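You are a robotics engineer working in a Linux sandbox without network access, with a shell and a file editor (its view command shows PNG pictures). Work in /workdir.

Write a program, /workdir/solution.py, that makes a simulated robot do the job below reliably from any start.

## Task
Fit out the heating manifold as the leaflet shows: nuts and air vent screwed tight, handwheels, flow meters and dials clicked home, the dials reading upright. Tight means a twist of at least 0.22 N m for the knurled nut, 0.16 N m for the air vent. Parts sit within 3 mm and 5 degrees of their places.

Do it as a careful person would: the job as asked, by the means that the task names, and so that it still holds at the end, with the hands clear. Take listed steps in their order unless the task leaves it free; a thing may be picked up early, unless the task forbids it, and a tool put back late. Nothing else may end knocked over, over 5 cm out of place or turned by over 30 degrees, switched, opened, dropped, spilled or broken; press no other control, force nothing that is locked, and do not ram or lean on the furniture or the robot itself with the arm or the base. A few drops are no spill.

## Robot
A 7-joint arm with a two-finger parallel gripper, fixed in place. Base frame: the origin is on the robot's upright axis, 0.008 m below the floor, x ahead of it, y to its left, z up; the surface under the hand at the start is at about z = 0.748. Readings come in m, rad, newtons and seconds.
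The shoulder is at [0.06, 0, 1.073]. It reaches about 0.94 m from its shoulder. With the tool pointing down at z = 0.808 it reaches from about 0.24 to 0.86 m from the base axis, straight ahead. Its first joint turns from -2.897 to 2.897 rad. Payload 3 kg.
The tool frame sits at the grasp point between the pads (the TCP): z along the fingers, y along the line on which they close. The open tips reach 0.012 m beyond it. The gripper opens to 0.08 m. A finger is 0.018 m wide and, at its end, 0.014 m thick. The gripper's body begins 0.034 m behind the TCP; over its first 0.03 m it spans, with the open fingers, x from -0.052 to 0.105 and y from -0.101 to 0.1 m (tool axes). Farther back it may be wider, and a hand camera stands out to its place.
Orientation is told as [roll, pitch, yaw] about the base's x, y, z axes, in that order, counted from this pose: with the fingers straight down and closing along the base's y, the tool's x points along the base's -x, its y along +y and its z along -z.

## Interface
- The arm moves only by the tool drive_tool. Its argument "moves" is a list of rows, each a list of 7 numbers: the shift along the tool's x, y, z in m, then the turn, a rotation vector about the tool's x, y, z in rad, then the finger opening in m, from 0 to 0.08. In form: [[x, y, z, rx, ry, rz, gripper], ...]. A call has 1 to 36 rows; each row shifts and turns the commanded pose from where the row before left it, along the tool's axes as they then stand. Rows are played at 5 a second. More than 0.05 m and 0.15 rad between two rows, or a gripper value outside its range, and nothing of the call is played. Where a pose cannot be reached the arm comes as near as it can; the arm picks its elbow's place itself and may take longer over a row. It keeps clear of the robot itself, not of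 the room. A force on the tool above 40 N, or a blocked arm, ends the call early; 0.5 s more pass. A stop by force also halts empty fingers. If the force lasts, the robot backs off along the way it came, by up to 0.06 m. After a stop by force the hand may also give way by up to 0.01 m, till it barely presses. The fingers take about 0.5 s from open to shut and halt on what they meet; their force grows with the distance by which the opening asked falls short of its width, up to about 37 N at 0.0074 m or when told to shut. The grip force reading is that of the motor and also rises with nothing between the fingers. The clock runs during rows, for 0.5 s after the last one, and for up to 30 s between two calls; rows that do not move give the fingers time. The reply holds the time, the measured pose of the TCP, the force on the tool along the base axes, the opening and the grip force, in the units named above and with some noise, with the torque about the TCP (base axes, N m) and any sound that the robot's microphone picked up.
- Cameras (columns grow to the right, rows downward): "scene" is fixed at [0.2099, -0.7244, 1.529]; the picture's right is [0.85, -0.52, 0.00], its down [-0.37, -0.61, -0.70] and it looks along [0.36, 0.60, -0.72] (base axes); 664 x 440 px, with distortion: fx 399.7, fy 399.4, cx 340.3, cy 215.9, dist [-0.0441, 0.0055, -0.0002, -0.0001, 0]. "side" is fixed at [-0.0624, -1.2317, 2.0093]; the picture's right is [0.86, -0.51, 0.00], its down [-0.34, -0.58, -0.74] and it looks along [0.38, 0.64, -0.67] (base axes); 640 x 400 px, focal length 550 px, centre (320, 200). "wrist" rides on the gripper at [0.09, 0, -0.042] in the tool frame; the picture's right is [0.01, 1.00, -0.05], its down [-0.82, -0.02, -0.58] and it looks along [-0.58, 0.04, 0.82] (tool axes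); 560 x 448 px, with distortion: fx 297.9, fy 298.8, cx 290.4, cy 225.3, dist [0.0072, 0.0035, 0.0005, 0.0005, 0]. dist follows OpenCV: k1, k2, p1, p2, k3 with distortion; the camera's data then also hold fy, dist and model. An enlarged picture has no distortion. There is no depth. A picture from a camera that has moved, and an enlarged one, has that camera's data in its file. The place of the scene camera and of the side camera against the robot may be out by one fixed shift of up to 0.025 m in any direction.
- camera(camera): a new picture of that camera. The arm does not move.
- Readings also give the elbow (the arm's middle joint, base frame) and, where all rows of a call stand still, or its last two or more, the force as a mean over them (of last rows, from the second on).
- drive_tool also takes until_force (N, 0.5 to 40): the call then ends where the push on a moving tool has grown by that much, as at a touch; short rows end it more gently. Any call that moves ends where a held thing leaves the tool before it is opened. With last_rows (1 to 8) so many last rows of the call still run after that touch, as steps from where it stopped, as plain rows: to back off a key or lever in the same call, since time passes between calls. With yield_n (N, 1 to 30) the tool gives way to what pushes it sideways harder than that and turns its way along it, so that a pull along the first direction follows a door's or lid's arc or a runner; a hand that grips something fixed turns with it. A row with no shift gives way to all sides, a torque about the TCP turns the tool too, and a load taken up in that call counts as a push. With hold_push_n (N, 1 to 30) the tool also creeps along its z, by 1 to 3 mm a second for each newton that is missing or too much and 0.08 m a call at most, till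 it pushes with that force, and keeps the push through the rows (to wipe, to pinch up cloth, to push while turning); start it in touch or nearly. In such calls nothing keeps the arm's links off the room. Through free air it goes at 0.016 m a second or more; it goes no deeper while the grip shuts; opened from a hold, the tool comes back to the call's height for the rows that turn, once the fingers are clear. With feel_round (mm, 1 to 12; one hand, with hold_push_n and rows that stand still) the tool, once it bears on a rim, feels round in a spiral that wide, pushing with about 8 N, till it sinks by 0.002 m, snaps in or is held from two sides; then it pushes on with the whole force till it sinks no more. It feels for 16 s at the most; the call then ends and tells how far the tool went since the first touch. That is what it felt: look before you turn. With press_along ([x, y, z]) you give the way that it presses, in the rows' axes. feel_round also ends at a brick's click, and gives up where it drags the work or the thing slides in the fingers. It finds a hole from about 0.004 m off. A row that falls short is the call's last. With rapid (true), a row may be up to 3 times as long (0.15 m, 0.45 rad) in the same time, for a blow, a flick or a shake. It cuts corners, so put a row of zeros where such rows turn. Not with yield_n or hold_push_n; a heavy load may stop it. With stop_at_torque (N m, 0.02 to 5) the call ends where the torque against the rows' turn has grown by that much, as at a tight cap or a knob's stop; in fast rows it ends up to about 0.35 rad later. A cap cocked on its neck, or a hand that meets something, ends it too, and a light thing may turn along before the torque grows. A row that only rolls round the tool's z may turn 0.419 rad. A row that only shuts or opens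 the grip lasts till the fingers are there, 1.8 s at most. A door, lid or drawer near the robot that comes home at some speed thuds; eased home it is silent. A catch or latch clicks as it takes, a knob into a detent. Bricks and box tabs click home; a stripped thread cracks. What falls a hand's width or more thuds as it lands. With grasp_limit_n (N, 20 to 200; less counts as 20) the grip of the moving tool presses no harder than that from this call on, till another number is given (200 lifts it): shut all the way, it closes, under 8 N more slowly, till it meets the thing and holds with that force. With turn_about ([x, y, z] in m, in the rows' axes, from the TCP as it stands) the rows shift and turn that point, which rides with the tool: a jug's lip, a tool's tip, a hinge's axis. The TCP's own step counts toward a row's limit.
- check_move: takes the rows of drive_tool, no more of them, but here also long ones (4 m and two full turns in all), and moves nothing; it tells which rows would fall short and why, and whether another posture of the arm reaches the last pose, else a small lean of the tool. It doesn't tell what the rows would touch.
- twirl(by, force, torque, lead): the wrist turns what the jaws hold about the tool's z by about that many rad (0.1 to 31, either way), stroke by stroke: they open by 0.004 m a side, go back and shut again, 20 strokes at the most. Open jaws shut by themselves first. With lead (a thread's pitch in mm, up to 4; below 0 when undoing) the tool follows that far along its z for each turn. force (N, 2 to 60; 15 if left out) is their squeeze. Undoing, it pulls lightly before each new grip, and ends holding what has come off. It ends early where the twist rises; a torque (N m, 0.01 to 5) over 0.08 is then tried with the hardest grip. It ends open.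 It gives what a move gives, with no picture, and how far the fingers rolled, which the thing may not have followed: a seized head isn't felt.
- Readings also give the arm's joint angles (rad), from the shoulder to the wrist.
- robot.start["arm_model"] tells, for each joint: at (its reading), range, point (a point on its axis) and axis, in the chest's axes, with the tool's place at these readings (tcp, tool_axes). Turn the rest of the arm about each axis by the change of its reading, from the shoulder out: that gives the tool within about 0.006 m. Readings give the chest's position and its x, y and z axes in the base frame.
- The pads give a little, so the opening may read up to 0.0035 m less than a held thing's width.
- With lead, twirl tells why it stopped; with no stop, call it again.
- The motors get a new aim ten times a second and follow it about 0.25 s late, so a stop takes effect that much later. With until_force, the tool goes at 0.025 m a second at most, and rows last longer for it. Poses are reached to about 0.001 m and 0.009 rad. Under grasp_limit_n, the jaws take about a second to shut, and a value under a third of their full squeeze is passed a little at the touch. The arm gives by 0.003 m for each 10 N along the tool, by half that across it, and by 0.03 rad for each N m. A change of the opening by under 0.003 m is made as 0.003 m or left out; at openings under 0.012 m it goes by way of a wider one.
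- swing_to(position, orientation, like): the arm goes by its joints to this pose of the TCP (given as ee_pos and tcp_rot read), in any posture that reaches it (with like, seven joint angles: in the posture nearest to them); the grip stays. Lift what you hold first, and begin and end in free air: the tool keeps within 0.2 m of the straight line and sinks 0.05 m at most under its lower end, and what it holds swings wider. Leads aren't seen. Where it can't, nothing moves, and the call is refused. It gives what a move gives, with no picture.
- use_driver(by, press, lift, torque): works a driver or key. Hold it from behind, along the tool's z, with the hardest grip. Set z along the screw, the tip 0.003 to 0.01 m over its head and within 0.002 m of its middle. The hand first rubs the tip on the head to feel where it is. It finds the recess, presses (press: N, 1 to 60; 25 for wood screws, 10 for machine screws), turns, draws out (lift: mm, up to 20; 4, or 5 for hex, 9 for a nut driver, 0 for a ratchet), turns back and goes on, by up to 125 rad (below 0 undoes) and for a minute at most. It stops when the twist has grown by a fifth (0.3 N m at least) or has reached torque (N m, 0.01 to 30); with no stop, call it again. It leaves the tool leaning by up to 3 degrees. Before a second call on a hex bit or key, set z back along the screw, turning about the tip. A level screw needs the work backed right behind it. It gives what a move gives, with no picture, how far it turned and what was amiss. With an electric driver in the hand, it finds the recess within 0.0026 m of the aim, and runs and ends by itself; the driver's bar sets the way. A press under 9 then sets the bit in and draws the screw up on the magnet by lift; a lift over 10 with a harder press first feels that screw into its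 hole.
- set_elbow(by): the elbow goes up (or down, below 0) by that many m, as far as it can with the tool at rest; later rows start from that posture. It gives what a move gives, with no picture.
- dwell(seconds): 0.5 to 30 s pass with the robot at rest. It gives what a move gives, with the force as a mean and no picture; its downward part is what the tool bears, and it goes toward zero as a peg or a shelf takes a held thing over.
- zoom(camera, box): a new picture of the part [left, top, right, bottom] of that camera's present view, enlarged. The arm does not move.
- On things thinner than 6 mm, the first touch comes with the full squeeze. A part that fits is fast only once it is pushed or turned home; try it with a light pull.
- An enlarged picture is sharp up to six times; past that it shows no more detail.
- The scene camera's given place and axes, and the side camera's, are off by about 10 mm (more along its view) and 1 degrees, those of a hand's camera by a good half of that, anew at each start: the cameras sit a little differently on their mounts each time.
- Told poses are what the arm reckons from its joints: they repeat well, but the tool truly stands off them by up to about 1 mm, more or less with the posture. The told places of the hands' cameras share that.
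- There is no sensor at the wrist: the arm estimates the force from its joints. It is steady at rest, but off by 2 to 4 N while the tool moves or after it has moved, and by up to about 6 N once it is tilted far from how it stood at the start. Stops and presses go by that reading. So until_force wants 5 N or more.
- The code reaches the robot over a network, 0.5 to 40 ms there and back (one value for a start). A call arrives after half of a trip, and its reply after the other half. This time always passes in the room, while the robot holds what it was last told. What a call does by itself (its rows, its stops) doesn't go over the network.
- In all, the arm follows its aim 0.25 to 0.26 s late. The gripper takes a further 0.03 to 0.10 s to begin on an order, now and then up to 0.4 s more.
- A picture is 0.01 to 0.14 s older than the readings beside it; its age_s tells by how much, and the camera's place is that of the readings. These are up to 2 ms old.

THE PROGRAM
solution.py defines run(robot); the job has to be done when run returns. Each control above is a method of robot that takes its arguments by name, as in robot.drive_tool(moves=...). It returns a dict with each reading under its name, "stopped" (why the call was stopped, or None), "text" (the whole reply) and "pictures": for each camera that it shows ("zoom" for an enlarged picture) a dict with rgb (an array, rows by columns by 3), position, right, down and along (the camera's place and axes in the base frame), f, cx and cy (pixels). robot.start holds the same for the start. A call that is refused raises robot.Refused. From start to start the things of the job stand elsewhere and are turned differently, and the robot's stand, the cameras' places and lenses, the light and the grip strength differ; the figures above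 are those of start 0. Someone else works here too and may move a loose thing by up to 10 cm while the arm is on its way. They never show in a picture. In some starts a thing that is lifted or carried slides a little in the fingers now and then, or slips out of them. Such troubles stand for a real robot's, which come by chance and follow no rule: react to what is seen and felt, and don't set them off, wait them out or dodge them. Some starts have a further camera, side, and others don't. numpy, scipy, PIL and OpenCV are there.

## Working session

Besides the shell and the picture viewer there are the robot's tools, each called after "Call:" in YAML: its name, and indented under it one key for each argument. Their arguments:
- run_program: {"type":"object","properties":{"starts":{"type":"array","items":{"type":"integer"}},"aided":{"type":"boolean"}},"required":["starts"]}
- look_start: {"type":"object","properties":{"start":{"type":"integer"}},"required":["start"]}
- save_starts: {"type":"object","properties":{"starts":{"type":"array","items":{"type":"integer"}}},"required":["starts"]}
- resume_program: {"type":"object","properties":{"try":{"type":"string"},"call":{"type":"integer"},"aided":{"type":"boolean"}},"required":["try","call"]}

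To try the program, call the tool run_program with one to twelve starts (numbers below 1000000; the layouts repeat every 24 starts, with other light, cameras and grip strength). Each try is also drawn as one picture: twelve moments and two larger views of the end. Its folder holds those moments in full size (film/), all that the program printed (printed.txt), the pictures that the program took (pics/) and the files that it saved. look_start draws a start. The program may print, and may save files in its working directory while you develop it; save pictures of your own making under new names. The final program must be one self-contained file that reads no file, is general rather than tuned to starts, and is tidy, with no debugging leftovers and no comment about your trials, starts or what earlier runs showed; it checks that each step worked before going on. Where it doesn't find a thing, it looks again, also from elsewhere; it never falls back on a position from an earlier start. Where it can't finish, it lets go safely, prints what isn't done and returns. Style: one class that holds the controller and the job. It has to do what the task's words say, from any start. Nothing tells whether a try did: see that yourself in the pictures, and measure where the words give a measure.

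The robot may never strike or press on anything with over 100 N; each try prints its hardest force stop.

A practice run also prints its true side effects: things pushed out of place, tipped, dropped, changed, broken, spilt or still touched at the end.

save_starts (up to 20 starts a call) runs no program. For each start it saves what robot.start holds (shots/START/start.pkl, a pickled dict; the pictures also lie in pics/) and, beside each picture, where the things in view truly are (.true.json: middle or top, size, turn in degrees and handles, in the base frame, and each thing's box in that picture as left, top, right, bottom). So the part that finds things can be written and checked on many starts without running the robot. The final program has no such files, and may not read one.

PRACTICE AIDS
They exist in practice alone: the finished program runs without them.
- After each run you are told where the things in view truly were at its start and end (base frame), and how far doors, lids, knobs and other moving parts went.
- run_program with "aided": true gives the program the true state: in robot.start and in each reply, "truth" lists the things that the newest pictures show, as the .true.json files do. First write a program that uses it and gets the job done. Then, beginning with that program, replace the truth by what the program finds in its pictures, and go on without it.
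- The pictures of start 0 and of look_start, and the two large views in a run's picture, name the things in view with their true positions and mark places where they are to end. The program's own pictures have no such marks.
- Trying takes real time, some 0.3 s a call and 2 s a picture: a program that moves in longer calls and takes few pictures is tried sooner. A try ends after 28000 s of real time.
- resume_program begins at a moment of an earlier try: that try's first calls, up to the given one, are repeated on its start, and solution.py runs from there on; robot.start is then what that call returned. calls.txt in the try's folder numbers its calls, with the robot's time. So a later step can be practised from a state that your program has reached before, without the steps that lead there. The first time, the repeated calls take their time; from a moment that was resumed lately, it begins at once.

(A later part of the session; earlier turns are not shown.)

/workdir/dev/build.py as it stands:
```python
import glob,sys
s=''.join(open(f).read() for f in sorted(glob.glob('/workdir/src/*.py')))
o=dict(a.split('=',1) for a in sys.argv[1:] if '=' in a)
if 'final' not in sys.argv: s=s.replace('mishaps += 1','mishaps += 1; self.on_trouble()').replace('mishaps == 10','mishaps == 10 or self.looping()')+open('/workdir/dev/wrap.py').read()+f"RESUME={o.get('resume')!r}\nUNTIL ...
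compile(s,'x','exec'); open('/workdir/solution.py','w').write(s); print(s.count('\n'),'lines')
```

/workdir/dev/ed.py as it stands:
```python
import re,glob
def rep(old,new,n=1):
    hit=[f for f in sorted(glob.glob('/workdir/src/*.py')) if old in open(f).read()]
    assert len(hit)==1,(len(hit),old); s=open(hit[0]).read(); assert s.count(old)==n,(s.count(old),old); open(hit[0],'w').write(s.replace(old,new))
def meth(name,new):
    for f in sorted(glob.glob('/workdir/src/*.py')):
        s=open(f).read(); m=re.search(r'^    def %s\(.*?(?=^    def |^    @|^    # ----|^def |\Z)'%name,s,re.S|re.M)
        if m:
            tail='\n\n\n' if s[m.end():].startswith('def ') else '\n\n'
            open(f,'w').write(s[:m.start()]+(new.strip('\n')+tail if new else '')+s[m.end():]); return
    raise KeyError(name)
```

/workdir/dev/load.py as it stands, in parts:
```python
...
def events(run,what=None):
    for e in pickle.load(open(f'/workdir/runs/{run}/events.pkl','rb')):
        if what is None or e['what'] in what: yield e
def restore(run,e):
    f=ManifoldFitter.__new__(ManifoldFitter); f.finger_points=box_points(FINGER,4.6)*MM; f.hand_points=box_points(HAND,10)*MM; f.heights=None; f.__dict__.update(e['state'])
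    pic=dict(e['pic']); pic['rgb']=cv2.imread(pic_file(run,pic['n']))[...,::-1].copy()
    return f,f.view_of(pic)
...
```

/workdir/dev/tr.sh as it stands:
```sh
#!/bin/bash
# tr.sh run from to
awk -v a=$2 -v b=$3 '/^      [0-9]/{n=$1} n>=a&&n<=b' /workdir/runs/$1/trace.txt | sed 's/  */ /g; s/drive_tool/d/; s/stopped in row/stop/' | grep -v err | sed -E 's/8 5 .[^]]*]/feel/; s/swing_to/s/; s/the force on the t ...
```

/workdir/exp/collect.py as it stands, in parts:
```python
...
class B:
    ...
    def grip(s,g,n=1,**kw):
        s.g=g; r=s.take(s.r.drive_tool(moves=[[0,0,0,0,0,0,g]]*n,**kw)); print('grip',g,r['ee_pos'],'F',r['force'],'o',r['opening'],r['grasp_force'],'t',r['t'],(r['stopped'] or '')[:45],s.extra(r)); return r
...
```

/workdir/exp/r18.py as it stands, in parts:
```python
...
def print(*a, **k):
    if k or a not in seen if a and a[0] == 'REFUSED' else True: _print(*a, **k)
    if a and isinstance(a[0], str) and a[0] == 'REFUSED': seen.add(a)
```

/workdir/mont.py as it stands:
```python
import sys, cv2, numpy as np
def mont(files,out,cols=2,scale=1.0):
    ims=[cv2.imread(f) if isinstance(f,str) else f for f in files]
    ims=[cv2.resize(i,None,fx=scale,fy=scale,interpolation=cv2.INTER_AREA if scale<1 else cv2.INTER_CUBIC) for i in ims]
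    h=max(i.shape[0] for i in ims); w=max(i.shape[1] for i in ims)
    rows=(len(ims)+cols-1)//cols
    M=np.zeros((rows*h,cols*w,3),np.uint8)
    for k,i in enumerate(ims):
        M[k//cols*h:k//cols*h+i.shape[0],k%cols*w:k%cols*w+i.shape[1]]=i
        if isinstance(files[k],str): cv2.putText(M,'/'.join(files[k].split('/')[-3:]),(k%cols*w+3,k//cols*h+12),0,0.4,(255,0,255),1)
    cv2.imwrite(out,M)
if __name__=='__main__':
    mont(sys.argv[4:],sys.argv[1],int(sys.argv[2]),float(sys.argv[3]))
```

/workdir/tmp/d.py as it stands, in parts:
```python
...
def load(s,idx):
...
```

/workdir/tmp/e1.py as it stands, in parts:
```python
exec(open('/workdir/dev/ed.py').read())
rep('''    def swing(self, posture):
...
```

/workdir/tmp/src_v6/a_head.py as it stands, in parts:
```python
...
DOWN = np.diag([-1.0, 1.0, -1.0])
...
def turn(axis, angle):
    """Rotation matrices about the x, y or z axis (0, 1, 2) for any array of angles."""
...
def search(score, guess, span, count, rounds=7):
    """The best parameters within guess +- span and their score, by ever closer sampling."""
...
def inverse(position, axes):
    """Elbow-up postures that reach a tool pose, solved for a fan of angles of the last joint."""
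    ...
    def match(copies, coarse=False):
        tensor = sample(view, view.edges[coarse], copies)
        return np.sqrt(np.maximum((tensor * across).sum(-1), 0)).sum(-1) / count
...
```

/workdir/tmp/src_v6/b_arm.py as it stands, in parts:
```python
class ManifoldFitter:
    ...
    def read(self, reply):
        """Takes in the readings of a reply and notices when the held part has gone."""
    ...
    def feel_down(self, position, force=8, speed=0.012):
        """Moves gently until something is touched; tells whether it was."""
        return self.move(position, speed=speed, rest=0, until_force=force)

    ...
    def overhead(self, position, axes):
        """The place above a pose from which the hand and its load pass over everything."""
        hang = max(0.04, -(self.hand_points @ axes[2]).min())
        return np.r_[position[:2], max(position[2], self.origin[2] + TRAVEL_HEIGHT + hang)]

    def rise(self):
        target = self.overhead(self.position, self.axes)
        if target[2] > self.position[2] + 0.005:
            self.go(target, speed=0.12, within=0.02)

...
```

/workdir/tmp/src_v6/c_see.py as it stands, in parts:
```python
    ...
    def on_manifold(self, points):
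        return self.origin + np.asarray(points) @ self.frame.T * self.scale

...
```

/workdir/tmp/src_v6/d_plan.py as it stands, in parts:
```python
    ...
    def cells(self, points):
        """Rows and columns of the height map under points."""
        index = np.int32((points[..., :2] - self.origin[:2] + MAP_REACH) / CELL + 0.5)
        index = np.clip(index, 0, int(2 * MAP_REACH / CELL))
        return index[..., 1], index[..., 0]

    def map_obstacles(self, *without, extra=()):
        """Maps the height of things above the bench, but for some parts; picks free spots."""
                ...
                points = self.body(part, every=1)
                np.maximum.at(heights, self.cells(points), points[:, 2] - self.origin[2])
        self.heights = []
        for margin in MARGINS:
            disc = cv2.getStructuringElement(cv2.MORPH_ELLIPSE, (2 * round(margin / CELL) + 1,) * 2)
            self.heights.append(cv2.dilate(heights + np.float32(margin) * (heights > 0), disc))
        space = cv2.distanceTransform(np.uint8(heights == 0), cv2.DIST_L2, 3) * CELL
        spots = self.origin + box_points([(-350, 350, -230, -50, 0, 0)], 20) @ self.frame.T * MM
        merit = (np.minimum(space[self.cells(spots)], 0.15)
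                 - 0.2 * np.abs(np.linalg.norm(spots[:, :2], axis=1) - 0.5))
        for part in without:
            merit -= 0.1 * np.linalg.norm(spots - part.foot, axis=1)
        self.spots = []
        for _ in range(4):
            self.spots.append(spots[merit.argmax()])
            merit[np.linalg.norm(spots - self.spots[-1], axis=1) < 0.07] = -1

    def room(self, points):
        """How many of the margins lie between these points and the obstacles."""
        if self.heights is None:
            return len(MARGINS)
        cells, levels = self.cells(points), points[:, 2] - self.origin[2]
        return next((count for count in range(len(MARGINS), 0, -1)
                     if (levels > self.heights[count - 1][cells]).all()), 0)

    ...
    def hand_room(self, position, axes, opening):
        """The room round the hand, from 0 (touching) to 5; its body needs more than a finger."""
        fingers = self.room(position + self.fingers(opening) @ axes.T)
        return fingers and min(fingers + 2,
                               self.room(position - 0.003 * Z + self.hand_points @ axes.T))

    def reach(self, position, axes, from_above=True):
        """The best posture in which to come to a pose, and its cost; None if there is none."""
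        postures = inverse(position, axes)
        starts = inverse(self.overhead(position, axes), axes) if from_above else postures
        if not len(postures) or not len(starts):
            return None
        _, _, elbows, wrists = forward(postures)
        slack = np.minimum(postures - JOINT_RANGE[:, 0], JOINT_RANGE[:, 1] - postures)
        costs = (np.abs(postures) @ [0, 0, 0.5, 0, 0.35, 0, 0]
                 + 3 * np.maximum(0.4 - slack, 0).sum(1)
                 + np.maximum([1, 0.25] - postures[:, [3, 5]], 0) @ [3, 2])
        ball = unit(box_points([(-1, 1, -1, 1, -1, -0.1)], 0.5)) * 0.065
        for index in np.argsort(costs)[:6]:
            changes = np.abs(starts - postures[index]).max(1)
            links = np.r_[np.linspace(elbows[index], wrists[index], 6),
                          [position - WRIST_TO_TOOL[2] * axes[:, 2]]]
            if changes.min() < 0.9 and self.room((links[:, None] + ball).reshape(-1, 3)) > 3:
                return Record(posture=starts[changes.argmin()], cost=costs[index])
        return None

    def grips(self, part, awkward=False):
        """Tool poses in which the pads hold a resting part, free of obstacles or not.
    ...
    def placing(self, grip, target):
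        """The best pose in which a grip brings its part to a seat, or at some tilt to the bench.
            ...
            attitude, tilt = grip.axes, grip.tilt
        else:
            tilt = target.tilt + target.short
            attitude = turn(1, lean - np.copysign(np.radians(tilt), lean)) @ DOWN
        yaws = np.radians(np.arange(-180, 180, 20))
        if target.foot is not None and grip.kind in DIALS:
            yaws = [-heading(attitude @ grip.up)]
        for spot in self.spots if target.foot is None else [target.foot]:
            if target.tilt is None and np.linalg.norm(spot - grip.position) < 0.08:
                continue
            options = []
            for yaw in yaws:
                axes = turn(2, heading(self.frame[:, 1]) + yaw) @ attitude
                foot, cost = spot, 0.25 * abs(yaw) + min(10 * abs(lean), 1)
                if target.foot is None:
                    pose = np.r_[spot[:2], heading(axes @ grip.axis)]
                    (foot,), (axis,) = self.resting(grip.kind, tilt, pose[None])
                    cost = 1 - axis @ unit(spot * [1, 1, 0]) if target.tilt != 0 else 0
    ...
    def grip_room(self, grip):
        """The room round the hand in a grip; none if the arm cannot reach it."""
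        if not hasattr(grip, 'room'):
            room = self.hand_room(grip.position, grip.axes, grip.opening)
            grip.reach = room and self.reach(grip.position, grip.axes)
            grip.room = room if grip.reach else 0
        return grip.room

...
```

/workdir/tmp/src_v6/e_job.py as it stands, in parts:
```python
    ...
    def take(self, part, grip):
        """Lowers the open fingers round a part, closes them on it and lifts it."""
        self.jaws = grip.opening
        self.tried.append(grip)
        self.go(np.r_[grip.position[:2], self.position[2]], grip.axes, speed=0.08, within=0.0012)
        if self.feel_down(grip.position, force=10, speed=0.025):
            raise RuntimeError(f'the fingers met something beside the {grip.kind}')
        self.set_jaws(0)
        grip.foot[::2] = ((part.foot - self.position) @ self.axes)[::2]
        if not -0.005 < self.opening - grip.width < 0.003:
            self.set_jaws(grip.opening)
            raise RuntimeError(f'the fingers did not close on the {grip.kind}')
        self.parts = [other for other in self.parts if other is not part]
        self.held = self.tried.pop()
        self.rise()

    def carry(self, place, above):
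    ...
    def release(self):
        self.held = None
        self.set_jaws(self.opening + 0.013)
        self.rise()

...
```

View /workdir/runs/042_start18/film.png

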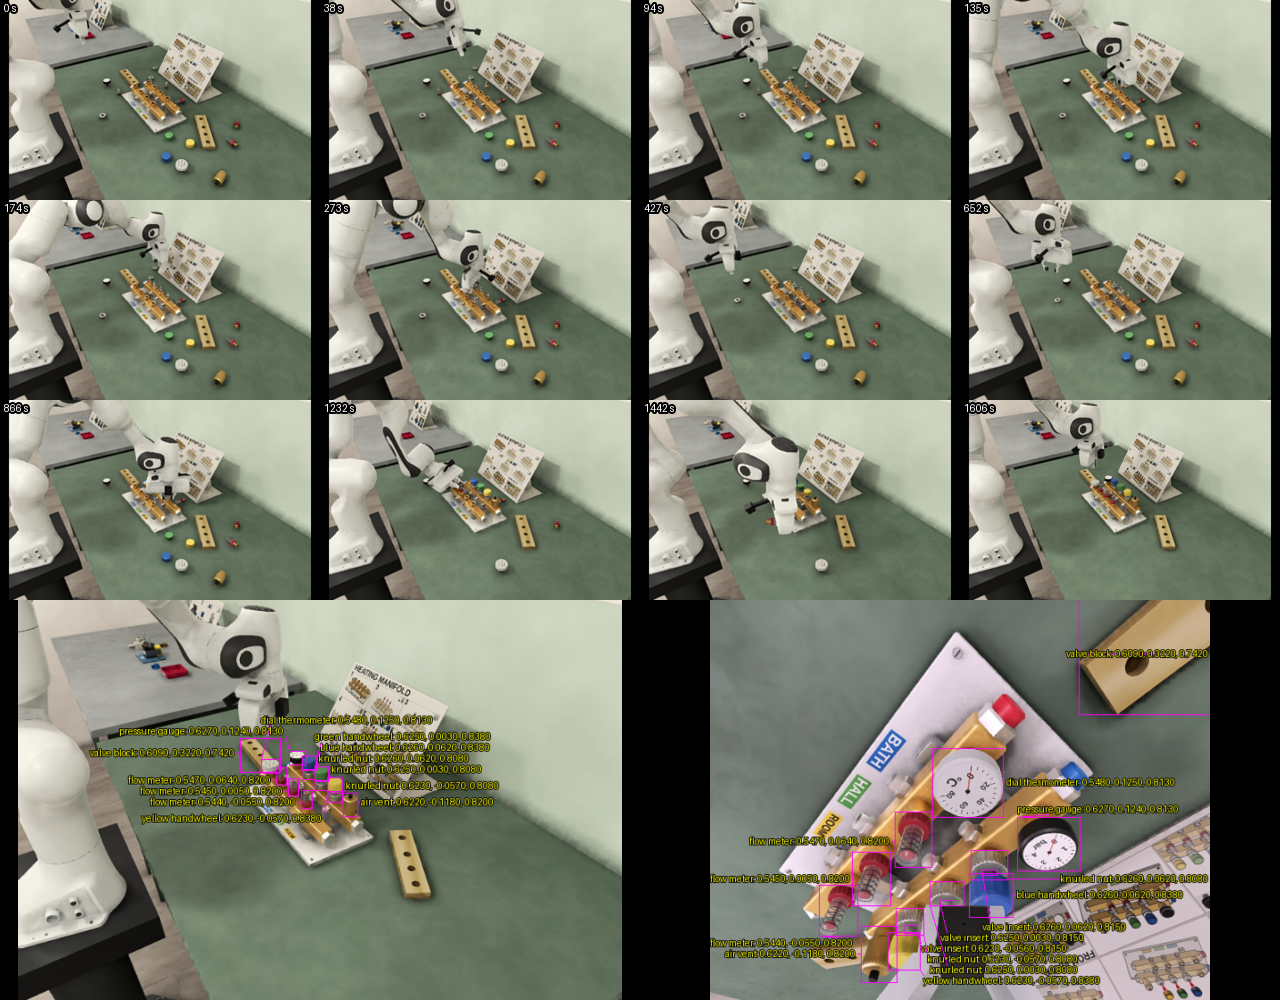

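```bash
cd /workdir && cat > dev/t_open.py <<'E'
import glob,re,collections
rows=[]
for t in sorted(glob.glob('runs/0[1-4]*/trace.txt')):
    L=open(t).read().split('\n'); cur=None
    for l in L:
        s=l.strip()
        if s.startswith('plan '):
            cur=dict(run=t.split('/')[1],plan=re.sub(r'\[.*?\]','',s[5:]),lying=float(re.search(r'\[(.*?)\]',s).group(1).split()[-1])>0.5,o=[],end='ok',feels=0); rows.append(cur); state=0; continue
        if cur is None: continue
        if s.startswith('TROUBLE'): cur['end']=s[8:60]; cur=None; continue
        if s.startswith('STEP'): cur=None; continue
        if s.startswith('feels'): cur['feels']=int(s.split()[1])
        m=re.match(r'(\d+) [\d.]+ (\w+) (.*)> .* o ([\d.]+) ([\d.]+)',s)
        if m and state<2:
            o,g=float(m.group(4)),float(m.group(5))
            if g>15: state=1; cur['o'].append((int(m.group(1)),m.group(2)[0],round(o*1000,1)))
            elif state: state=2
print(len(rows))
H=collections.Counter()
for r in rows:
    o=[x[2] for x in r['o']]
    if len(o)<2: continue
    k=max(i for i,x in enumerate(r['o']) if x[1]=='s')+2 if any(x[1]=='s' for x in r['o']) else 2
    d=max(abs(x-o[0]) for x in o[:k]); H[min(round(d,1),2)]+=1
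    if d>=0.4 or r['end']!='ok': print(r['run'],r['o'][0][0],r['plan'],'L' if r['lying'] else '',' '.join(x[1]+str(x[2]) for x in r['o'][:9]),'f',r['feels'],r['end'][:45])
print(sorted(H.items()))
E
python dev/t_open.py | cut -c1-220
```

```text
1168
010_start7 104 knurled nut  room 3 pitch 0 level 8 to seat  d30.7 d30.7 s30.7 d30.7 d30.7 d30.7 d30.7 d30.7 d30.7 f 0 the knurled nut did not go onto its seat
011_start0 61 air vent  room 3 pitch 31 level 40 to 0 L d31.3 d31.3 f 0 it found no way there; nothing moved
011_start24 49 flow meter  room 2 pitch 20 level 53 to seat L d13.8 d0.0 f 0 the flow meter slipped out of the fingers
011_start25 93 flow meter  room 2 pitch 31 level 44 to seat L d12.6 d12.6 s12.6 s12.6 f 0 it found no way there; nothing moved
011_start25 196 flow meter  room 3 pitch 45 level 44 to seat L d13.0 d13.0 f 0 it found no way there; nothing moved
011_start25 227 flow meter  room 3 pitch 50 level 44 to seat L d13.0 d13.0 s13.0 s13.0 d13.0 d13.0 d13.0 d13.0 d13.0 f 0 the flow meter did not click
011_start49 90 thermometer  room 3 pitch 0 level 34 to seat  d40.0 d0.0 f 0 the thermometer slipped out of the fingers
015_start0 64 valve insert  room 3 pitch 0 level 35.5 to seat  d11.2 d0.0 f 0 the valve insert slipped out of the fingers
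015_start0 110 valve insert  room 3 pitch 0 level 35.5 to None L d10.9 d0.0 f 0 the valve insert slipped out of the fingers
015_start0 216 valve insert  room 3 pitch 0 level 35.5 to None L d11.2 d11.2 s0.0 f 0 the valve insert slipped out of the fingers
015_start0 282 valve insert  room 3 pitch 5 level 35.5 to None L d11.2 d11.2 s11.2 d11.2 d11.2 f 0 the valve insert could not be taken the right
015_start4 172 knurled nut  room 2 pitch 0 level 8 to seat  d30.0 d30.0 s30.0 d30.0 d30.0 d30.0 f 0 the knurled nut did not screw tight
015_start5 94 knurled nut  room 3 pitch 0 level 8 to seat  d32.5 d0.0 f 0 the knurled nut slipped out of the fingers
015_start5 235 green handwheel  room 3 pitch 0 level 12 to seat  d35.1 d0.0 f 0 the green handwheel slipped out of the finger
015_start5 277 yellow handwheel  room 3 pitch 0 level 12 to seat  d35.1 d0.0 f 0 the yellow handwheel slipped out of the finge
015_start5 302 yellow handwheel  room 3 pitch 0 level 12 to seat  d34.5 d34.5 s34.5 d34.5 d34.5 d34.5 d34.5 d34.5 d34.2 f 0 the yellow handwheel did not go onto its seat
015_start5 392 yellow handwheel  room 3 pitch 5 level 22 to None L d35.1 d35.1 s35.1 d0.0 f 0 the yellow handwheel slipped out of the finge
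015_start5 420 yellow handwheel  room 3 pitch 5 level 22 to None L d33.9 d33.9 s33.9 f 0 the yellow handwheel slipped out of the finge
015_start5 487 yellow handwheel  room 3 pitch 5 level 22 to None L d34.2 d34.2 s34.2 d34.2 d34.2 f 0 the yellow handwheel could not be taken the r
015_start7 253 flow meter  room 3 pitch 20 level 53 to seat L d13.3 d13.3 f 0 the arm found no free way
015_start7 285 flow meter  room 3 pitch 40 level 44 to seat L d13.7 d13.7 f 0 the arm found no free way
015_start7 314 flow meter  room 3 pitch 40 level 44 to seat L d13.7 d0.0 f 0 the flow meter slipped out of the fingers
015_start7 339 flow meter  room 3 pitch 40 level 44 to seat L d13.7 d13.7 f 0 the arm found no free way
015_start7 371 flow meter  room 3 pitch 40 level 44 to seat L d13.7 d13.7 f 0 the arm found no free way
015_start7 400 flow meter  room 3 pitch 40 level 44 to seat L d13.7 d13.7 f 0 the arm found no free way
015_start73 266 flow meter  room 2 pitch 26 level 44 to seat L d12.6 d12.8 f 0 the arm found no free way
015_start73 299 flow meter  room 3 pitch 45 level 44 to seat L d13.2 d13.2 s13.2 s13.2 s13.0 f 0 the arm found no free way
015_start73 336 flow meter  room 3 pitch 45 level 44 to seat L d13.0 d13.0 s13.0 s13.0 s13.0 f 0 the arm found no free way
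015_start9 178 air vent  room 3 pitch 0 level 40 to seat  d28.7 d28.7 s28.7 d28.7 d28.7 d28.7 d28.6 d28.6 t0.0 f 0 the air vent did not screw tight
016_start0 96 knurled nut  room 3 pitch 0 level 8 to seat  d31.3 d0.0 f 0 the knurled nut slipped out of the fingers [-
016_start3 50 valve insert  room 3 pitch 0 level 35.5 to seat  d11.8 d0.0 f 0 the valve insert slipped out of the fingers [
016_start3 109 valve insert  room 3 pitch 20 level 35.5 to (0, 15) L d11.5 d11.5 s0.0 f 0 the valve insert slipped out of the fingers [
016_start3 139 valve insert  room 3 pitch 13 level 35.5 to seat L d11.5 d11.5 f 0 there is no room to put the valve insert down
016_start5 115 knurled nut  room 3 pitch 0 level 8 to seat  d31.9 d0.0 f 0 the knurled nut slipped out of the fingers [-
016_start5 286 flow meter  room 2 pitch 10 level 53 to (0, 15) L d14.2 d14.2 s14.2 s14.2 d14.2 d14.2 f 0 the flow meter is not where it was thought to
016_start5 338 flow meter  room 3 pitch 40 level 53 to seat L d14.2 d14.2 f 0 there is no room to put the flow meter down [
016_start5 387 flow meter  room 3 pitch 22 level 44 to (0, 5) L d13.6 d13.6 s13.6 s13.6 d13.6 d13.6 f 0 the flow meter is not where it was thought to
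016_start6 148 knurled nut  room 3 pitch 0 level 8 to seat  d30.2 d30.2 s30.2 d30.2 d30.2 d30.2 f 0 the knurled nut did not screw down tight [ 60
016_start7 64 valve insert  room 3 pitch 0 level 35.5 to seat  d11.1 d0.0 f 0 the valve insert slipped out of the fingers [
016_start9 116 knurled nut  room 3 pitch 0 level 8 to seat  d28.7 d28.7 s28.7 d28.7 d28.7 d28.7 f 0 the arm was stopped on its way [-2.1 45.8 74.
017_start0 284 flow meter  room 3 pitch 25 level 53 to seat L d13.6 d13.6 s0.0 f 0 the flow meter slipped out of the fingers [31
017_start0 344 flow meter  room 2 pitch 40 level 53 to seat L d13.9 d0.0 f 0 the flow meter slipped out of the fingers [ 2
017_start0 422 pressure gauge  room 2 pitch 0 level 34 to seat  d42.8 d0.0 f 0 the pressure gauge slipped out of the fingers
017_start5 82 valve insert  room 3 pitch 10 level 35.5 to seat  d11.6 d0.0 f 0 the valve insert slipped out of the fingers [
017_start5 112 valve insert  room 2 pitch 15 level 23.0 to (None, 0) L d46.1 d46.1 s0.0 f 0 the valve insert slipped out of the fingers [
018_start10 306 flow meter  room 4 pitch 5 level 22 to (None, 0) L d22.5 d0.0 f 0 the flow meter slipped out of the fingers [12
018_start3 177 air vent  room 5 pitch 25 level 40 to (0, 0) L d32.6 d0.0 f 0 the air vent slipped out of the fingers [ 219
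018_start3 369 flow meter  room 3 pitch 15 level 28.0 to (None, 0) L d57.0 d57.0 s57.0 s57.0 d0.0 f 0 the flow meter slipped out of the fingers [ 1
018_start7 260 flow meter  room 5 pitch 5 level 44 to (None, 0) L d13.7 d0.0 f 0 the flow meter slipped out of the fingers [28
018_start7 385 flow meter  room 5 pitch 5 level 44 to (None, 0) L d13.7 d0.0 f 0 the flow meter slipped out of the fingers [ 3
018_start7 482 flow meter  room 5 pitch 5 level 44 to (None, 0) L d13.7 d0.0 f 0 the flow meter slipped out of the fingers [ 3
018_start7 625 flow meter  room 5 pitch 30 level 44 to seat L d13.3 d0.0 f 0 the flow meter slipped out of the fingers [ 3
018_start8 171 air vent  room 4 pitch 17 level 40 to (0, 5) L d29.0 d29.0 s29.0 s29.0 d29.0 d29.0 f 0 the air vent is not where it was thought to b
022_start24 144 knurled nut  room 4 pitch 30 level 20 to (0, 5) L d31.0 d31.0 s31.0 s31.0 d31.0 d31.0 f 0 the knurled nut is not where it was thought t
022_start27 121 knurled nut  room 5 pitch 0 level 12 to seat  d32.5 d0.0 f 0 the knurled nut slipped out of the fingers [2
022_start27 227 knurled nut  room 4 pitch 30 level 20 to (90, 5) L d32.3 d32.3 s32.3 d0.0 f 0 the knurled nut slipped out of the fingers [ 
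022_start27 576 flow meter  room 5 pitch 30 level 28.0 to (None, 0) L d57.3 d56.8 s56.8 d56.8 d56.8 f 0 ok
022_start27 590 flow meter  room 5 pitch 40 level 44 to seat L d14.4 d0.0 f 0 the flow meter slipped out of the fingers [ 2
022_start30 80 valve insert  room 3 pitch 0 level 35.5 to seat  d11.0 d0.0 f 0 the valve insert slipped out of the fingers [
022_start30 213 air vent  room 5 pitch 0 level 40 to seat  d30.6 d0.0 f 0 the air vent slipped out of the fingers [ 199
022_start31 289 flow meter  room 4 pitch 8 level 22 to (None, 0) L d22.4 d22.4 s22.4 d22.4 d0.0 f 0 the flow meter slipped out of the fingers [ 2
022_start34 349 flow meter  room 5 pitch 50 level 44 to seat L d13.8 d0.0 f 0 the flow meter slipped out of the fingers [ 2
022_start49 160 air vent  room 4 pitch 25 level 40 to (0, 0) L d28.6 d0.0 f 0 the air vent slipped out of the fingers [ 369
024_start54 121 knurled nut  room 4 pitch 0 level 12 to seat  d30.0 d0.0 f 0 the knurled nut slipped out of the fingers [ 
024_start54 287 green handwheel  room 5 pitch 0 level 12 to seat  d32.7 d32.7 s32.3 d32.0 d32.0 d32.0 d32.0 f 0 ok
024_start56 229 pressure gauge  room 4 pitch 30 level 34 to (None, 0)  d39.9 d39.9 s39.9 d39.9 d39.9 f 0 the pressure gauge is not where it was though
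024_start58 318 pressure gauge  room 5 pitch 25 level 34 to (0, 0)  d42.5 d42.5 s42.5 d42.5 d42.5 f 0 the pressure gauge is not where it was though
024_start72 132 knurled nut  room 5 pitch 30 level 12 to (0, 0)  d31.1 d0.0 f 0 the knurled nut slipped out of the fingers [-
024_start72 356 thermometer  room 5 pitch 0 level 34 to seat  d42.8 d0.0 f 0 the thermometer slipped out of the fingers [ 
027_start74 54 valve insert  room 5 pitch 30 level 35.5 to seat  d11.8 d0.0 f 0 the valve insert slipped out of the fingers [
027_start74 354 flow meter  room 5 pitch 40 level 44 to seat L d14.7 d0.0 f 0 the flow meter slipped out of the fingers [31
027_start75 147 knurled nut  room 5 pitch 0 level 12 to seat  d32.3 d32.3 s0.0 f 0 the knurled nut slipped out of the fingers [-
027_start75 180 knurled nut  room 5 pitch 25 level 20 to (90, 10) L d32.3 d32.3 s0.0 f 0 the knurled nut slipped out of the fingers [-
027_start75 222 knurled nut  room 5 pitch 30 level 20 to (0, 5) L d32.1 d0.0 f 0 the knurled nut slipped out of the fingers [-
027_start75 269 air vent  room 5 pitch 25 level 40 to (0, 0) L d32.3 d0.0 f 0 the air vent slipped out of the fingers [ 218
027_start75 331 blue handwheel  room 5 pitch 0 level 12 to seat  d34.7 d0.0 f 0 the blue handwheel slipped out of the fingers
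027_start75 449 flow meter  room 5 pitch 45 level 53 to seat L d14.3 d0.0 f 0 the flow meter slipped out of the fingers [ 2
027_start79 79 valve insert  room 5 pitch 0 level 35.5 to seat  d11.0 d0.0 f 0 the valve insert slipped out of the fingers [
030_start104 113 knurled nut  room 5 pitch 0 level 12 to seat  d29.2 d0.0 f 0 the knurled nut slipped out of the fingers [-
030_start104 271 green handwheel  room 5 pitch 0 level 22 to seat  d30.8 d30.4 s30.4 d30.4 d30.4 d30.4 d30.4 d30.4 f 1 ok
030_start76 284 flow meter  room 4 pitch 13 level 22 to (None, 0) L d21.8 d21.8 s21.8 d0.0 f 0 the flow meter slipped out of the fingers [ 2
032_start104 46 flow meter  room 5 pitch 10 level 44 to (None, 0) L d13.0 d0.0 d0.0 s0.0 f 0 ok
042_start15 173 air vent  room 5 pitch 0 level 40 to seat  d28.6 d0.0 f 0 the air vent slipped out of the fingers [ 378
042_start15 292 flow meter  room 5 pitch 0 level 27.5 to (None, 0) L d50.7 d50.7 s0.0 f 0 the flow meter slipped out of the fingers [ 3
042_start18 214 knurled nut  room 5 pitch 15 level 12 to (0, 0)  d30.9 d0.0 f 0 the knurled nut slipped out of the fingers [-
042_start18 344 flow meter  room 5 pitch 5 level 53 to (None, 0) L d13.8 d13.5 s13.5 d0.0 f 0 the flow meter slipped out of the fingers [ 2
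042_start18 406 flow meter  room 5 pitch 45 level 44 to seat L d13.5 d12.2 s12.2 d12.2 d12.2 d12.2 d12.2 d12.2 d12.2 f 0 the flow meter came down beside its seat [  7
[(0.0, 1022), (0.1, 8), (0.2, 31), (0.3, 28), (0.4, 8), (0.5, 1), (0.7, 1), (1.3, 1), (2, 53)]
```

```bash
cd /workdir && cat > dev/t_spot.py <<'E'
exec(open('/workdir/dev/load.py').read())
E=[e for e in events('042_start18',['inspect'])]
for e in E:
    if 165<e['pic']['n']<220: print(e['pic']['n'], [(p.kind[:3],p.tilt,np.round(p.foot*1000).tolist()) for p in e['state']['parts'] if p.kind[0]=='k'])
e=[e for e in E if 180<e['pic']['n']<200][0]
f,v=restore('042_start18',e); part=[p for p in f.parts if p.kind[0]=='k'][-1]
f.map_obstacles(part); print(part.foot, np.hypot(*part.foot[:2]), [np.round(np.hypot(*s[:2]),3) for s in f.spots])
G=[g for g in f.grips(part) if abs(g.axis[2]+1)<1e-6]
import collections
print(collections.Counter((g.level,f.hand_room(g.position,g.axes,g.opening),f.grip_room(g)) for g in G))
goal=Record(kind='knurled nut',foot=f.on_manifold([60,40,68]),axis=Z,tilt=0,short=0)
print(f.placing(G[0],goal))
for z in (0.73,0.74,0.755):
  for r in np.arange(0.30,0.47,0.02):
    print(z,round(r,2),[sum(bool(f.reach(np.array([r,0,z+l]),turn(2,y)@DOWN)) for y in np.arange(32)*np.pi/16) for l in (0.014,0.02,0.035,0.044)])
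E
python dev/t_spot.py
```

```text
171 [('knu', 0, [802.0, 338.0, 733.0])]
185 [('knu', 0, [359.0, 198.0, 733.0])]
198 [('knu', 0, [359.0, 198.0, 733.0])]
211 [('knu', 0, [360.0, 198.0, 733.0])]
[0.36 0.2  0.73] 0.40983591895441107 [np.float64(0.41), np.float64(0.376), np.float64(0.358), np.float64(0.455)]
Counter({(12, 5, 0): 64, (20, 5, 0): 38, (20, 5, 5): 26})
namespace(position=array([ 0.62, -0.06,  0.81]), axes=array([[-1.  ,  0.02,  0.  ],
       [ 0.02,  1.  ,  0.  ],
       [ 0.  ,  0.  , -1.  ]]), posture=array([-0.1 ,  0.24,  0.  ,  2.15, -0.  ,  0.75, -0.08]), cost=np.float64(1.6000000000000005), target=namespace(kind='knurled nut', foot=array([ 0.62, -0.06,  0.8 ]), axis=array([0., 0., 1.]), tilt=0, short=0))
0.73 0.3 [0, 0, 0, 0]
0.73 0.32 [0, 0, 0, 0]
0.73 0.34 [0, 0, 0, 0]
0.73 0.36 [0, 0, 0, 0]
0.73 0.38 [14, 12, 12, 25]
0.73 0.4 [12, 14, 8, 29]
0.73 0.42 [0, 12, 29, 29]
0.73 0.44 [12, 12, 29, 29]
0.73 0.46 [29, 29, 29, 29]
0.74 0.3 [0, 0, 0, 0]
0.74 0.32 [0, 0, 0, 0]
0.74 0.34 [0, 0, 0, 0]
0.74 0.36 [0, 0, 0, 0]
0.74 0.38 [12, 14, 27, 29]
0.74 0.4 [0, 0, 29, 29]
0.74 0.42 [0, 12, 29, 29]
0.74 0.44 [12, 29, 29, 29]
0.74 0.46 [29, 29, 29, 29]
0.755 0.3 [0, 0, 0, 0]
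0.755 0.32 [0, 0, 0, 0]
0.755 0.34 [0, 0, 0, 0]
0.755 0.36 [0, 0, 0, 0]
0.755 0.38 [0, 27, 29, 29]
0.755 0.4 [29, 29, 29, 29]
0.755 0.42 [29, 29, 29, 29]
0.755 0.44 [29, 29, 29, 29]
0.755 0.46 [29, 29, 29, 29]
```

```bash
cd /workdir && cat > dev/t_spot2.py <<'E'
exec(open('/workdir/dev/load.py').read())
e=[e for e in events('042_start18',['inspect']) if 180<e['pic']['n']<200][0]
f,v=restore('042_start18',e); f.map_obstacles()
for r in (0.34,0.36,0.42,0.46):
    p=np.array([r,0,0.744]); Q=inverse(p,DOWN); S=inverse(f.overhead(p,DOWN),DOWN)
    print(r,len(Q),len(S)); print(Q[np.argsort(np.abs(Q[:,2]))[:3]]); print(S[np.argsort(np.abs(S[:,2]))[:3]]); print(f.reach(p,DOWN), f.reach(p,DOWN,False))
E
python dev/t_spot2.py
```

```text
0.34 54 0
[[ 0.42  0.38 -0.09  2.76  1.69  0.03 -1.36]
 [-0.42  0.38  0.09  2.76 -1.69  0.03  1.36]
 [-0.62  0.4   0.27  2.77 -1.69  0.1   1.33]]
[]
None namespace(posture=array([ 0.85,  0.43, -0.48,  2.78,  1.7 ,  0.2 , -1.29]), cost=np.float64(1.3938516130778287))
0.36 73 4
[[ 0.    0.34  0.    2.94  0.   -0.14  0.  ]
 [-0.01  0.34  0.02  2.94  0.05 -0.14 -0.03]
 [ 0.01  0.34 -0.02  2.94 -0.05 -0.14  0.03]]
[[-0.84 -0.84  1.03  2.94  0.9   0.96 -0.63]
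 [ 0.84 -0.84 -1.03  2.94 -0.9   0.96  0.63]
 [ 0.88 -0.89 -1.07  2.94 -0.95  1.    0.66]]
None namespace(posture=array([-1.12,  0.53,  0.73,  2.75, -1.64,  0.35,  1.19]), cost=np.float64(1.3071445266118242))
0.42 63 31
[[ 0.    0.38  0.    2.77  0.   -0.01  0.  ]
 [ 0.1   0.38 -0.    2.76  0.41  0.   -0.31]
 [-0.1   0.38  0.    2.76 -0.41  0.    0.31]]
[[ 0.   -0.31  0.    2.83  0.    0.62  0.  ]
 [-0.08 -0.32  0.09  2.83  0.05  0.62 -0.03]
 [ 0.08 -0.32 -0.09  2.83 -0.05  0.62  0.03]]
None namespace(posture=array([ 0.84,  0.51, -0.56,  2.63,  1.32,  0.27, -0.98]), cost=np.float64(0.7567734766411581))
0.46 57 23
[[ 0.    0.42  0.    2.66  0.    0.07  0.  ]
 [ 0.02  0.42 -0.01  2.66  0.05  0.07 -0.03]
 [-0.02  0.42  0.01  2.66 -0.05  0.07  0.03]]
[[ 0.   -0.19  0.    2.71  0.    0.62  0.  ]
 [-0.14 -0.19  0.15  2.71  0.05  0.62 -0.03]
 [ 0.14 -0.19 -0.15  2.71 -0.05  0.62  0.03]]
namespace(posture=array([ 0.  , -0.19,  0.  ,  2.71,  0.  ,  0.62,  0.  ]), cost=np.float64(0.4414371884432339)) namespace(posture=array([0.  , 0.42, 0.  , 2.66, 0.  , 0.07, 0.  ]), cost=np.float64(0.4414371884432339))
```

```bash
cd /workdir && cat > tmp/e2.py <<'E'
exec(open('/workdir/dev/ed.py').read())
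rep('''        for index in np.argsort(costs)[:6]:
            changes = np.abs(starts - postures[index]).max(1)
''','''        changes = np.abs(postures[:, None] - starts).max(2)
        for index in [index for index in np.argsort(costs) if changes[index].min() < 0.9][:6]:
''')
rep('''            if changes.min() < 0.9 and self.room((links[:, None] + ball).reshape(-1, 3)) > 3:
                return Record(posture=starts[changes.argmin()], cost=costs[index])
''','''            if self.room((links[:, None] + ball).reshape(-1, 3)) > 3:
                return Record(posture=starts[changes[index].argmin()], cost=costs[index])
''')
rep('''        merit = (np.minimum(space[self.cells(spots)], 0.15)
                 - 0.2 * np.abs(np.linalg.norm(spots[:, :2], axis=1) - 0.5))
''','''        strain = np.interp(np.linalg.norm(spots[:, :2], axis=1),
                           [0.3, 0.41, 0.5, 1], [0.24, 0.018, 0, 0.1])
        merit = np.minimum(space[self.cells(spots)], 0.15) - strain
''')
rep('''            if target.tilt is None and np.linalg.norm(spot - grip.position) < 0.08:
''','''            if (target.foot is None and target.tilt in (None, grip.tilt)
                    and np.linalg.norm(spot - grip.position) < 0.08):
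''')
rep('''        self.held = self.tried.pop()
        self.rise()
''','''        self.held, opening = self.tried.pop(), self.opening
        self.rise()
        if self.opening < opening - 0.0009:
            self.feel_down(grip.position, force=8, speed=0.025)
            self.release()
            raise RuntimeError(f'the {grip.kind} slid to the edge of the pads')
''')
E
python tmp/e2.py && python dev/t_spot.py | tail -32 | head -16; python dev/build.py; awk 'length>100{print FILENAME": "FNR}' src/*.py
```

```text
[0.36 0.2  0.73] 0.40983591895441107 [np.float64(0.41), np.float64(0.455), np.float64(0.509), np.float64(0.421)]
Counter({(12, 5, 5): 64, (20, 5, 5): 64})
namespace(position=array([ 0.62, -0.06,  0.81]), axes=array([[-1.  ,  0.02,  0.  ],
       [ 0.02,  1.  ,  0.  ],
       [ 0.  ,  0.  , -1.  ]]), posture=array([-0.1 ,  0.24,  0.  ,  2.15, -0.  ,  0.75, -0.08]), cost=np.float64(1.6000000000000005), target=namespace(kind='knurled nut', foot=array([ 0.62, -0.06,  0.8 ]), axis=array([0., 0., 1.]), tilt=0, short=0))
0.73 0.3 [0, 0, 0, 0]
0.73 0.32 [0, 0, 0, 0]
0.73 0.34 [0, 0, 0, 0]
0.73 0.36 [0, 0, 0, 0]
0.73 0.38 [31, 32, 32, 32]
0.73 0.4 [32, 32, 32, 31]
0.73 0.42 [31, 31, 31, 31]
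0.73 0.44 [31, 31, 31, 31]
0.73 0.46 [31, 31, 31, 31]
0.74 0.3 [0, 0, 0, 0]
0.74 0.32 [0, 0, 0, 0]
1535 lines
```

```bash
cd /workdir && python dev/build.py resume=/workdir/runs/042_start18/state11.pkl until=12; sed -n 383,387p runs/042_start18/calls.txt; grep -c REFUSED runs/042_start18/trace.txt
```

```text
1535 lines
383 1232.3 s drive_tool
384 1233.2 s drive_tool
385 1234.9 s drive_tool
386 1238.4 s swing_to
387 1240.6 s swing_to
0
```

Call:
resume_program:
  try: "042_start18"
  call: 385

```text
start 18: the program ran to its end; ended at 1406 s after 75 calls; force stops 0; side effects: none; picture: runs/043_start18/film.png
truly, at the start (base frame, m): valve insert middle [0.48, 0.197, 0.755], turned 145.0 degrees; valve insert middle [0.672, 0.168, 0.755], turned 30.0 degrees; valve insert middle [0.737, 0.112, 0.755], turned 2.0 degrees; knurled nut middle [0.802, 0.339, 0.74], turned -166.0 degrees; knurled nut middle [0.334, 0.063, 0.74], turned -151.0 degrees; knurled nut middle [0.714, 0.245, 0.74], turned -8.0 degrees; blue handwheel middle [0.445, -0.307, 0.744], turned -85.0 degrees; green handwheel middle [0.519, -0.221, 0.744], turned -72.0 degrees; yellow handwheel middle [0.567, -0.302, 0.744], turned -75.0 degrees; flow meter middle [0.82, -0.325, 0.744], turned -19.0 degrees; flow meter middle [0.717, -0.042, 0.744], turned -144.0 degrees; flow meter middle [0.714, -0.39, 0.744], turned 140.0 degrees; pressure gauge middle [0.463, 0.319, 0.752], turned 64.0 degrees; dial thermometer middle [0.46, -0.381, 0.752], turned 17.0 degrees; air vent middle [0.543, -0.489, 0.749], turned 19.0 degrees; valve block middle [0.609, 0.322, 0.742], turned -95.0 degrees
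truly, at the end (base frame, m): valve insert middle [0.626, 0.062, 0.815], turned 150.0 degrees; valve insert middle [0.625, 0.003, 0.815], turned 28.0 degrees; valve insert middle [0.623, -0.056, 0.815], turned 30.0 degrees; knurled nut middle [0.623, -0.057, 0.808], turned 133.0 degrees; knurled nut middle [0.625, 0.003, 0.808], turned 137.0 degrees; knurled nut middle [0.626, 0.062, 0.808], turned -64.0 degrees; blue handwheel middle [0.626, 0.062, 0.838], turned -158.0 degrees; green handwheel middle [0.625, 0.003, 0.838], turned -102.0 degrees; yellow handwheel middle [0.623, -0.057, 0.838], turned -98.0 degrees; flow meter middle [0.545, 0.005, 0.82], turned 140.0 degrees; flow meter middle [0.345, -0.273, 0.744], turned -66.0 degrees; flow meter middle [0.547, 0.064, 0.82], turned 154.0 degrees; pressure gauge middle [0.463, 0.319, 0.752], turned 64.0 degrees; dial thermometer middle [0.46, -0.381, 0.752], turned 17.0 degrees; air vent middle [0.622, -0.118, 0.82], turned -153.0 degrees; meter block middle [0.667, -0.275, 0.742], turned -121.0 degrees
survey 41 2 {'flo': -1}
|Fs(slip 22)s fitted 12 t 1406 real 147 cpu 37 yaw -91.2
```

```bash
cd /workdir && dev/tr.sh 043_start18 12 50 170 | grep -v camera; cat dev/t_stock.py
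```

```text
 12 1264.2 d 16 [-10.1 0. 21.8 0. 0. 0. ] 6 > [ 350.9 -243. 749.4] F [2.9, 0.7, 0.6] Mz 0.13 o 0.0546 38.9 stop 16: touch
 foot [ 234.4 -250.8 15.6] True
 13 1265.1 d 2 [0. 0. 0. 0. 0. 0.] > [ 350.9 -243. 749.4] F [3.0, 0.5, -0.2] Mz 0.12 o 0.0676 0.1 
 14 1267.6 d 10 [ 75.8 0.3 -162.2 0. 0. 0. ] > [ 350.4 -242.5 928.4] F [2.1, -2.7, -0.8] Mz -0.17 o 0.0676 0.1 
 15 1270.7 s [-0.37, 0.26, -0.38, 2.15, 0.14, 1.55, -0.0] 0.02 > [ 361.7 -255. 928.7] F [1.2, -1.6, 1.3] Mz 0.18 o 0.0676 0.1 
 16 1271.8 d 2 [0. 0. 0. 0. 0. 0.] > [ 361.8 -255.1 928.3] F [1.5, -2.1, 1.5] Mz 0.19 o 0.0286 0.1 
 17 1273.5 d 6 [-82.7 4.8 64.4 0. 0. 0. ] > [ 373.5 -261.9 824.2] F [2.3, -1.2, 1.0] Mz 0.23 o 0.0286 0.1 
 inspect flow meter 99 moved [-0.7 1.5 -0.4] e0.88 c3.7 4
 plan flow meter [ 232.8 -251.4 16. ] room 5 pitch 45 level 44 to seat
 19 1275.8 d 3 [10.2 -4.4 10.4 -4.6 0. 4.6] > [ 360.9 -253.6 824.3] F [1.4, -1.3, 1.8] Mz 0.08 o 0.0286 0.0 
 20 1279.3 d 15 [-52.3 0. 52.3 0. 0. 0. ] 10 > [ 360.5 -253.5 750.3] F [1.8, -2.4, 3.4] Mz 0.23 o 0.0286 0.1 
 21 1280.4 d 2 [0. 0. 0. 0. 0. 0.] > [ 360.5 -253.5 750.3] F [1.8, -2.4, 3.5] Mz 0.23 o 0.0135 39.4 
 22 1281.8 d 10 [ 126.2 0.2 -125.8 0. 0. 0. ] > [ 360.4 -253.7 863.6] F [0.5, -2.5, 0.1] Mz 0.1 o 0.0 27.1 stop 6: the held thing left the tool; the commande 
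 TROUBLE the flow meter slipped out of the fingers [ 264.5 -222. 131.6]
 23 1283.3 d 5 [ 45.8 -0.2 -45.9 0. 0. 0. ] > [ 359.6 -253.3 928.2] F [3.5, -2.7, 1.6] Mz 0.08 o 0.0 26.1 
 24 1288.3 s [0.1, -0.22, -0.23, 2.64, 0.0, 0.02, -3.22] 0.1 > [ 583.7 -66.6 1063.3] F [0.5, -2.0, 0.6] Mz -0.02 o 0.0 26.5 
 25 1289.6 d 2 [0. 0. 0. 0. 0. 0.] > [ 583.7 -66.6 1063.4] F [0.6, -2.0, 0.6] Mz -0.02 o 0.0796 0.0 
 27 1291.9 s [0.15, -0.03, 0.23, 2.35, -0.99, 0.14, -2.02] 0.01 > [ 590.2 263.7 1063.1] F [1.5, -1.8, 0.7] Mz 0.19 o 0.0796 0.1 
 28 1292.8 d 2 [0. 0. 0. 0. 0. 0.] > [ 590.4 263.2 1063.3] F [1.3, -2.0, 0.8] Mz 0.23 o 0.0796 0.1 
 30 1294.3 s [0.58, -0.47, 0.0, 2.76, -0.59, 0.33, -2.3] 0.02 > [ 430.1 255.9 1063.4] F [1.6, -2.6, 1.3] Mz 0.09 o 0.0796 0.1 
 31 1295.2 d 2 [0. 0. 0. 0. 0. 0.] > [ 430.5 256. 1063.3] F [1.7, -2.6, 1.3] Mz 0.11 o 0.0796 0.1 
 33 1297.0 s [-0.0, -0.69, -0.25, 2.95, -0.26, 0.28, -3.08] 0.05 > [ 454.3 -71.2 1063.6] F [2.1, 1.7, -0.8] Mz -0.17 o 0.0796 0.1 
 34 1297.9 d 2 [0. 0. 0. 0. 0. 0.] > [ 454.4 -71.2 1063.5] F [2.1, 1.4, -0.9] Mz -0.14 o 0.0796 0.0 
 36 1300.1 s [0.2, -0.46, -1.09, 2.55, -0.34, 0.3, -3.42] 0.01 > [ 417.4 -384.1 1063.7] F [1.6, -0.1, -0.2] Mz -0.26 o 0.0796 0.0 
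 37 1301.0 d 2 [0. 0. 0. 0. 0. 0.] > [ 417.5 -383.9 1063.6] F [1.3, -0.4, 0.0] Mz -0.21 o 0.0796 0.1 
 39 1309.0 s [-0.46, 0.13, -0.16, 2.14, 1.0, 0.26, 1.95] 0.09 > [ 576.5 -396.3 1063.7] F [1.2, -1.4, 2.9] Mz -0.11 o 0.0796 0.1 
 40 1309.9 d 2 [0. 0. 0. 0. 0. 0.] > [ 576.5 -396.3 1063.9] F [1.1, -1.4, 2.8] Mz -0.1 o 0.0796 0.1 
 survey flo99 pre the 18s
 42 1335.6 s [0.67, 0.58, -0.74, 1.9, 0.05, 0.63, -2.84] 0.08 > [723.1 -41.4 928.5] F [2.4, -1.9, -1.4] Mz -0.13 o 0.0796 0.1 
 43 1336.7 d 2 [0. 0. 0. 0. 0. 0.] > [722.8 -41.5 928.4] F [2.0, -0.7, -0.4] Mz -0.04 o 0.0296 0.0 
 44 1338.2 d 5 [-60.6 -22.7 61.8 0. 0. 0. ] > [683.4 -26.9 849.4] F [3.4, -0.9, 0.0] Mz -0.11 o 0.0296 0.1 
 inspect flow meter 99 moved [1.6 0.2 0.1] e1.07 c3.5 3
 plan flow meter [ 50.9 161.8 16. ] room 3 pitch 9 level 44 to (None, 0)
 46 1340.3 d 4 [ 21.2 3.2 5.7 140. -174. 1.3] > [703.7 -36.8 849.1] F [2.0, -1.3, -1.6] Mz -0.11 o 0.0296 0.0 
 47 1344.8 d 20 [ -8.6 -13.4 96.2 0. 0. 0. ] 10 > [703.3 -37.2 751.7] F [3.2, -0.2, 1.1] Mz -0.02 o 0.0296 0.0 
 48 1345.9 d 2 [0. 0. 0. 0. 0. 0.] > [703.2 -37.2 751.7] F [3.3, -0.1, 1.0] Mz -0.02 o 0.0133 39.3 
 49 1348.4 d 10 [ 15.6 24.4 -174.2 0. 0. 0. ] > [702.5 -36.9 928.5] F [0.7, -1.7, -0.9] Mz -0.08 o 0.0133 39.1 
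 50 1352.4 s [-0.75, -0.15, 0.04, 2.63, 0.14, 0.8, -0.5] 0.08 > [ 366.8 -248.4 928.4] F [1.2, -1.4, 1.1] Mz 0.13 o 0.0133 39.0 
exec(open('/workdir/dev/load.py').read())
# t_stock run[:call] ... : replays surveys and compares with the truth
L=[]
for a in sys.argv[1:]:
    run,*n=a.split(':'); EE=list(events(run,['survey']))
    K=5 if int(run[:3])<16 else 6
    for i in range(0,len(EE)-K+1,K):
        E=EE[i:i+K]; N=E[-1]['pic']['n']
        if n and str(N) not in n: continue
        R=[restore(run,e) for e in E]; f=R[-1][0]; V=[r[1] for r in R]; t0=time.time(); f.take_stock(V); out=[]
        T={tuple(t['centre']):kind_of(t) for e in E for t in e['truth'] or [] if kind_of(t) in KINDS and t['centre'][2]<f.origin[2]+.06}
        for p in f.parts:
            mid=p.foot+p.axis*PROFILES[p.kind][-1][1]/2*f.scale; c=[c for c in T if T[c]==p.kind and np.linalg.norm(c-mid)<.008]
            if c: T.pop(c[0])
            if not c and E[0]["truth"] or p.edges<.8: out.append(f"{'' if c else 'FALSE '}{p.kind[:3]}{p.tilt}{np.int32((p.foot-f.origin)@f.frame/MM)[:2]} {p.evidence:.0f} c{p.colours:.1f} e{p.edges:.2f};")
        B=[t['centre'] for e in E for t in e['truth'] or [] if 'block' in t['name'] or 'rack' in t['name']]
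        print(run,N,'%.0fs'%(time.time()-t0),len(f.blocks),*out,*[f'MISS {k}{np.int32((c-f.origin)@f.frame/MM)}' for c,k in T.items()],flush=True)
        if n: L+=[draw(f,v,f.parts,1,f.blocks+f.fixtures[-1:]) for v in (V if len(sys.argv)==2 else (V[1],V[0],V[-1]))]
if L: mont(L,'tmp/a.png',3,1)
```

```bash
cd /workdir && python dev/t_stock.py 043_start18:41
```

```text
043_start18 41 17s 2
```

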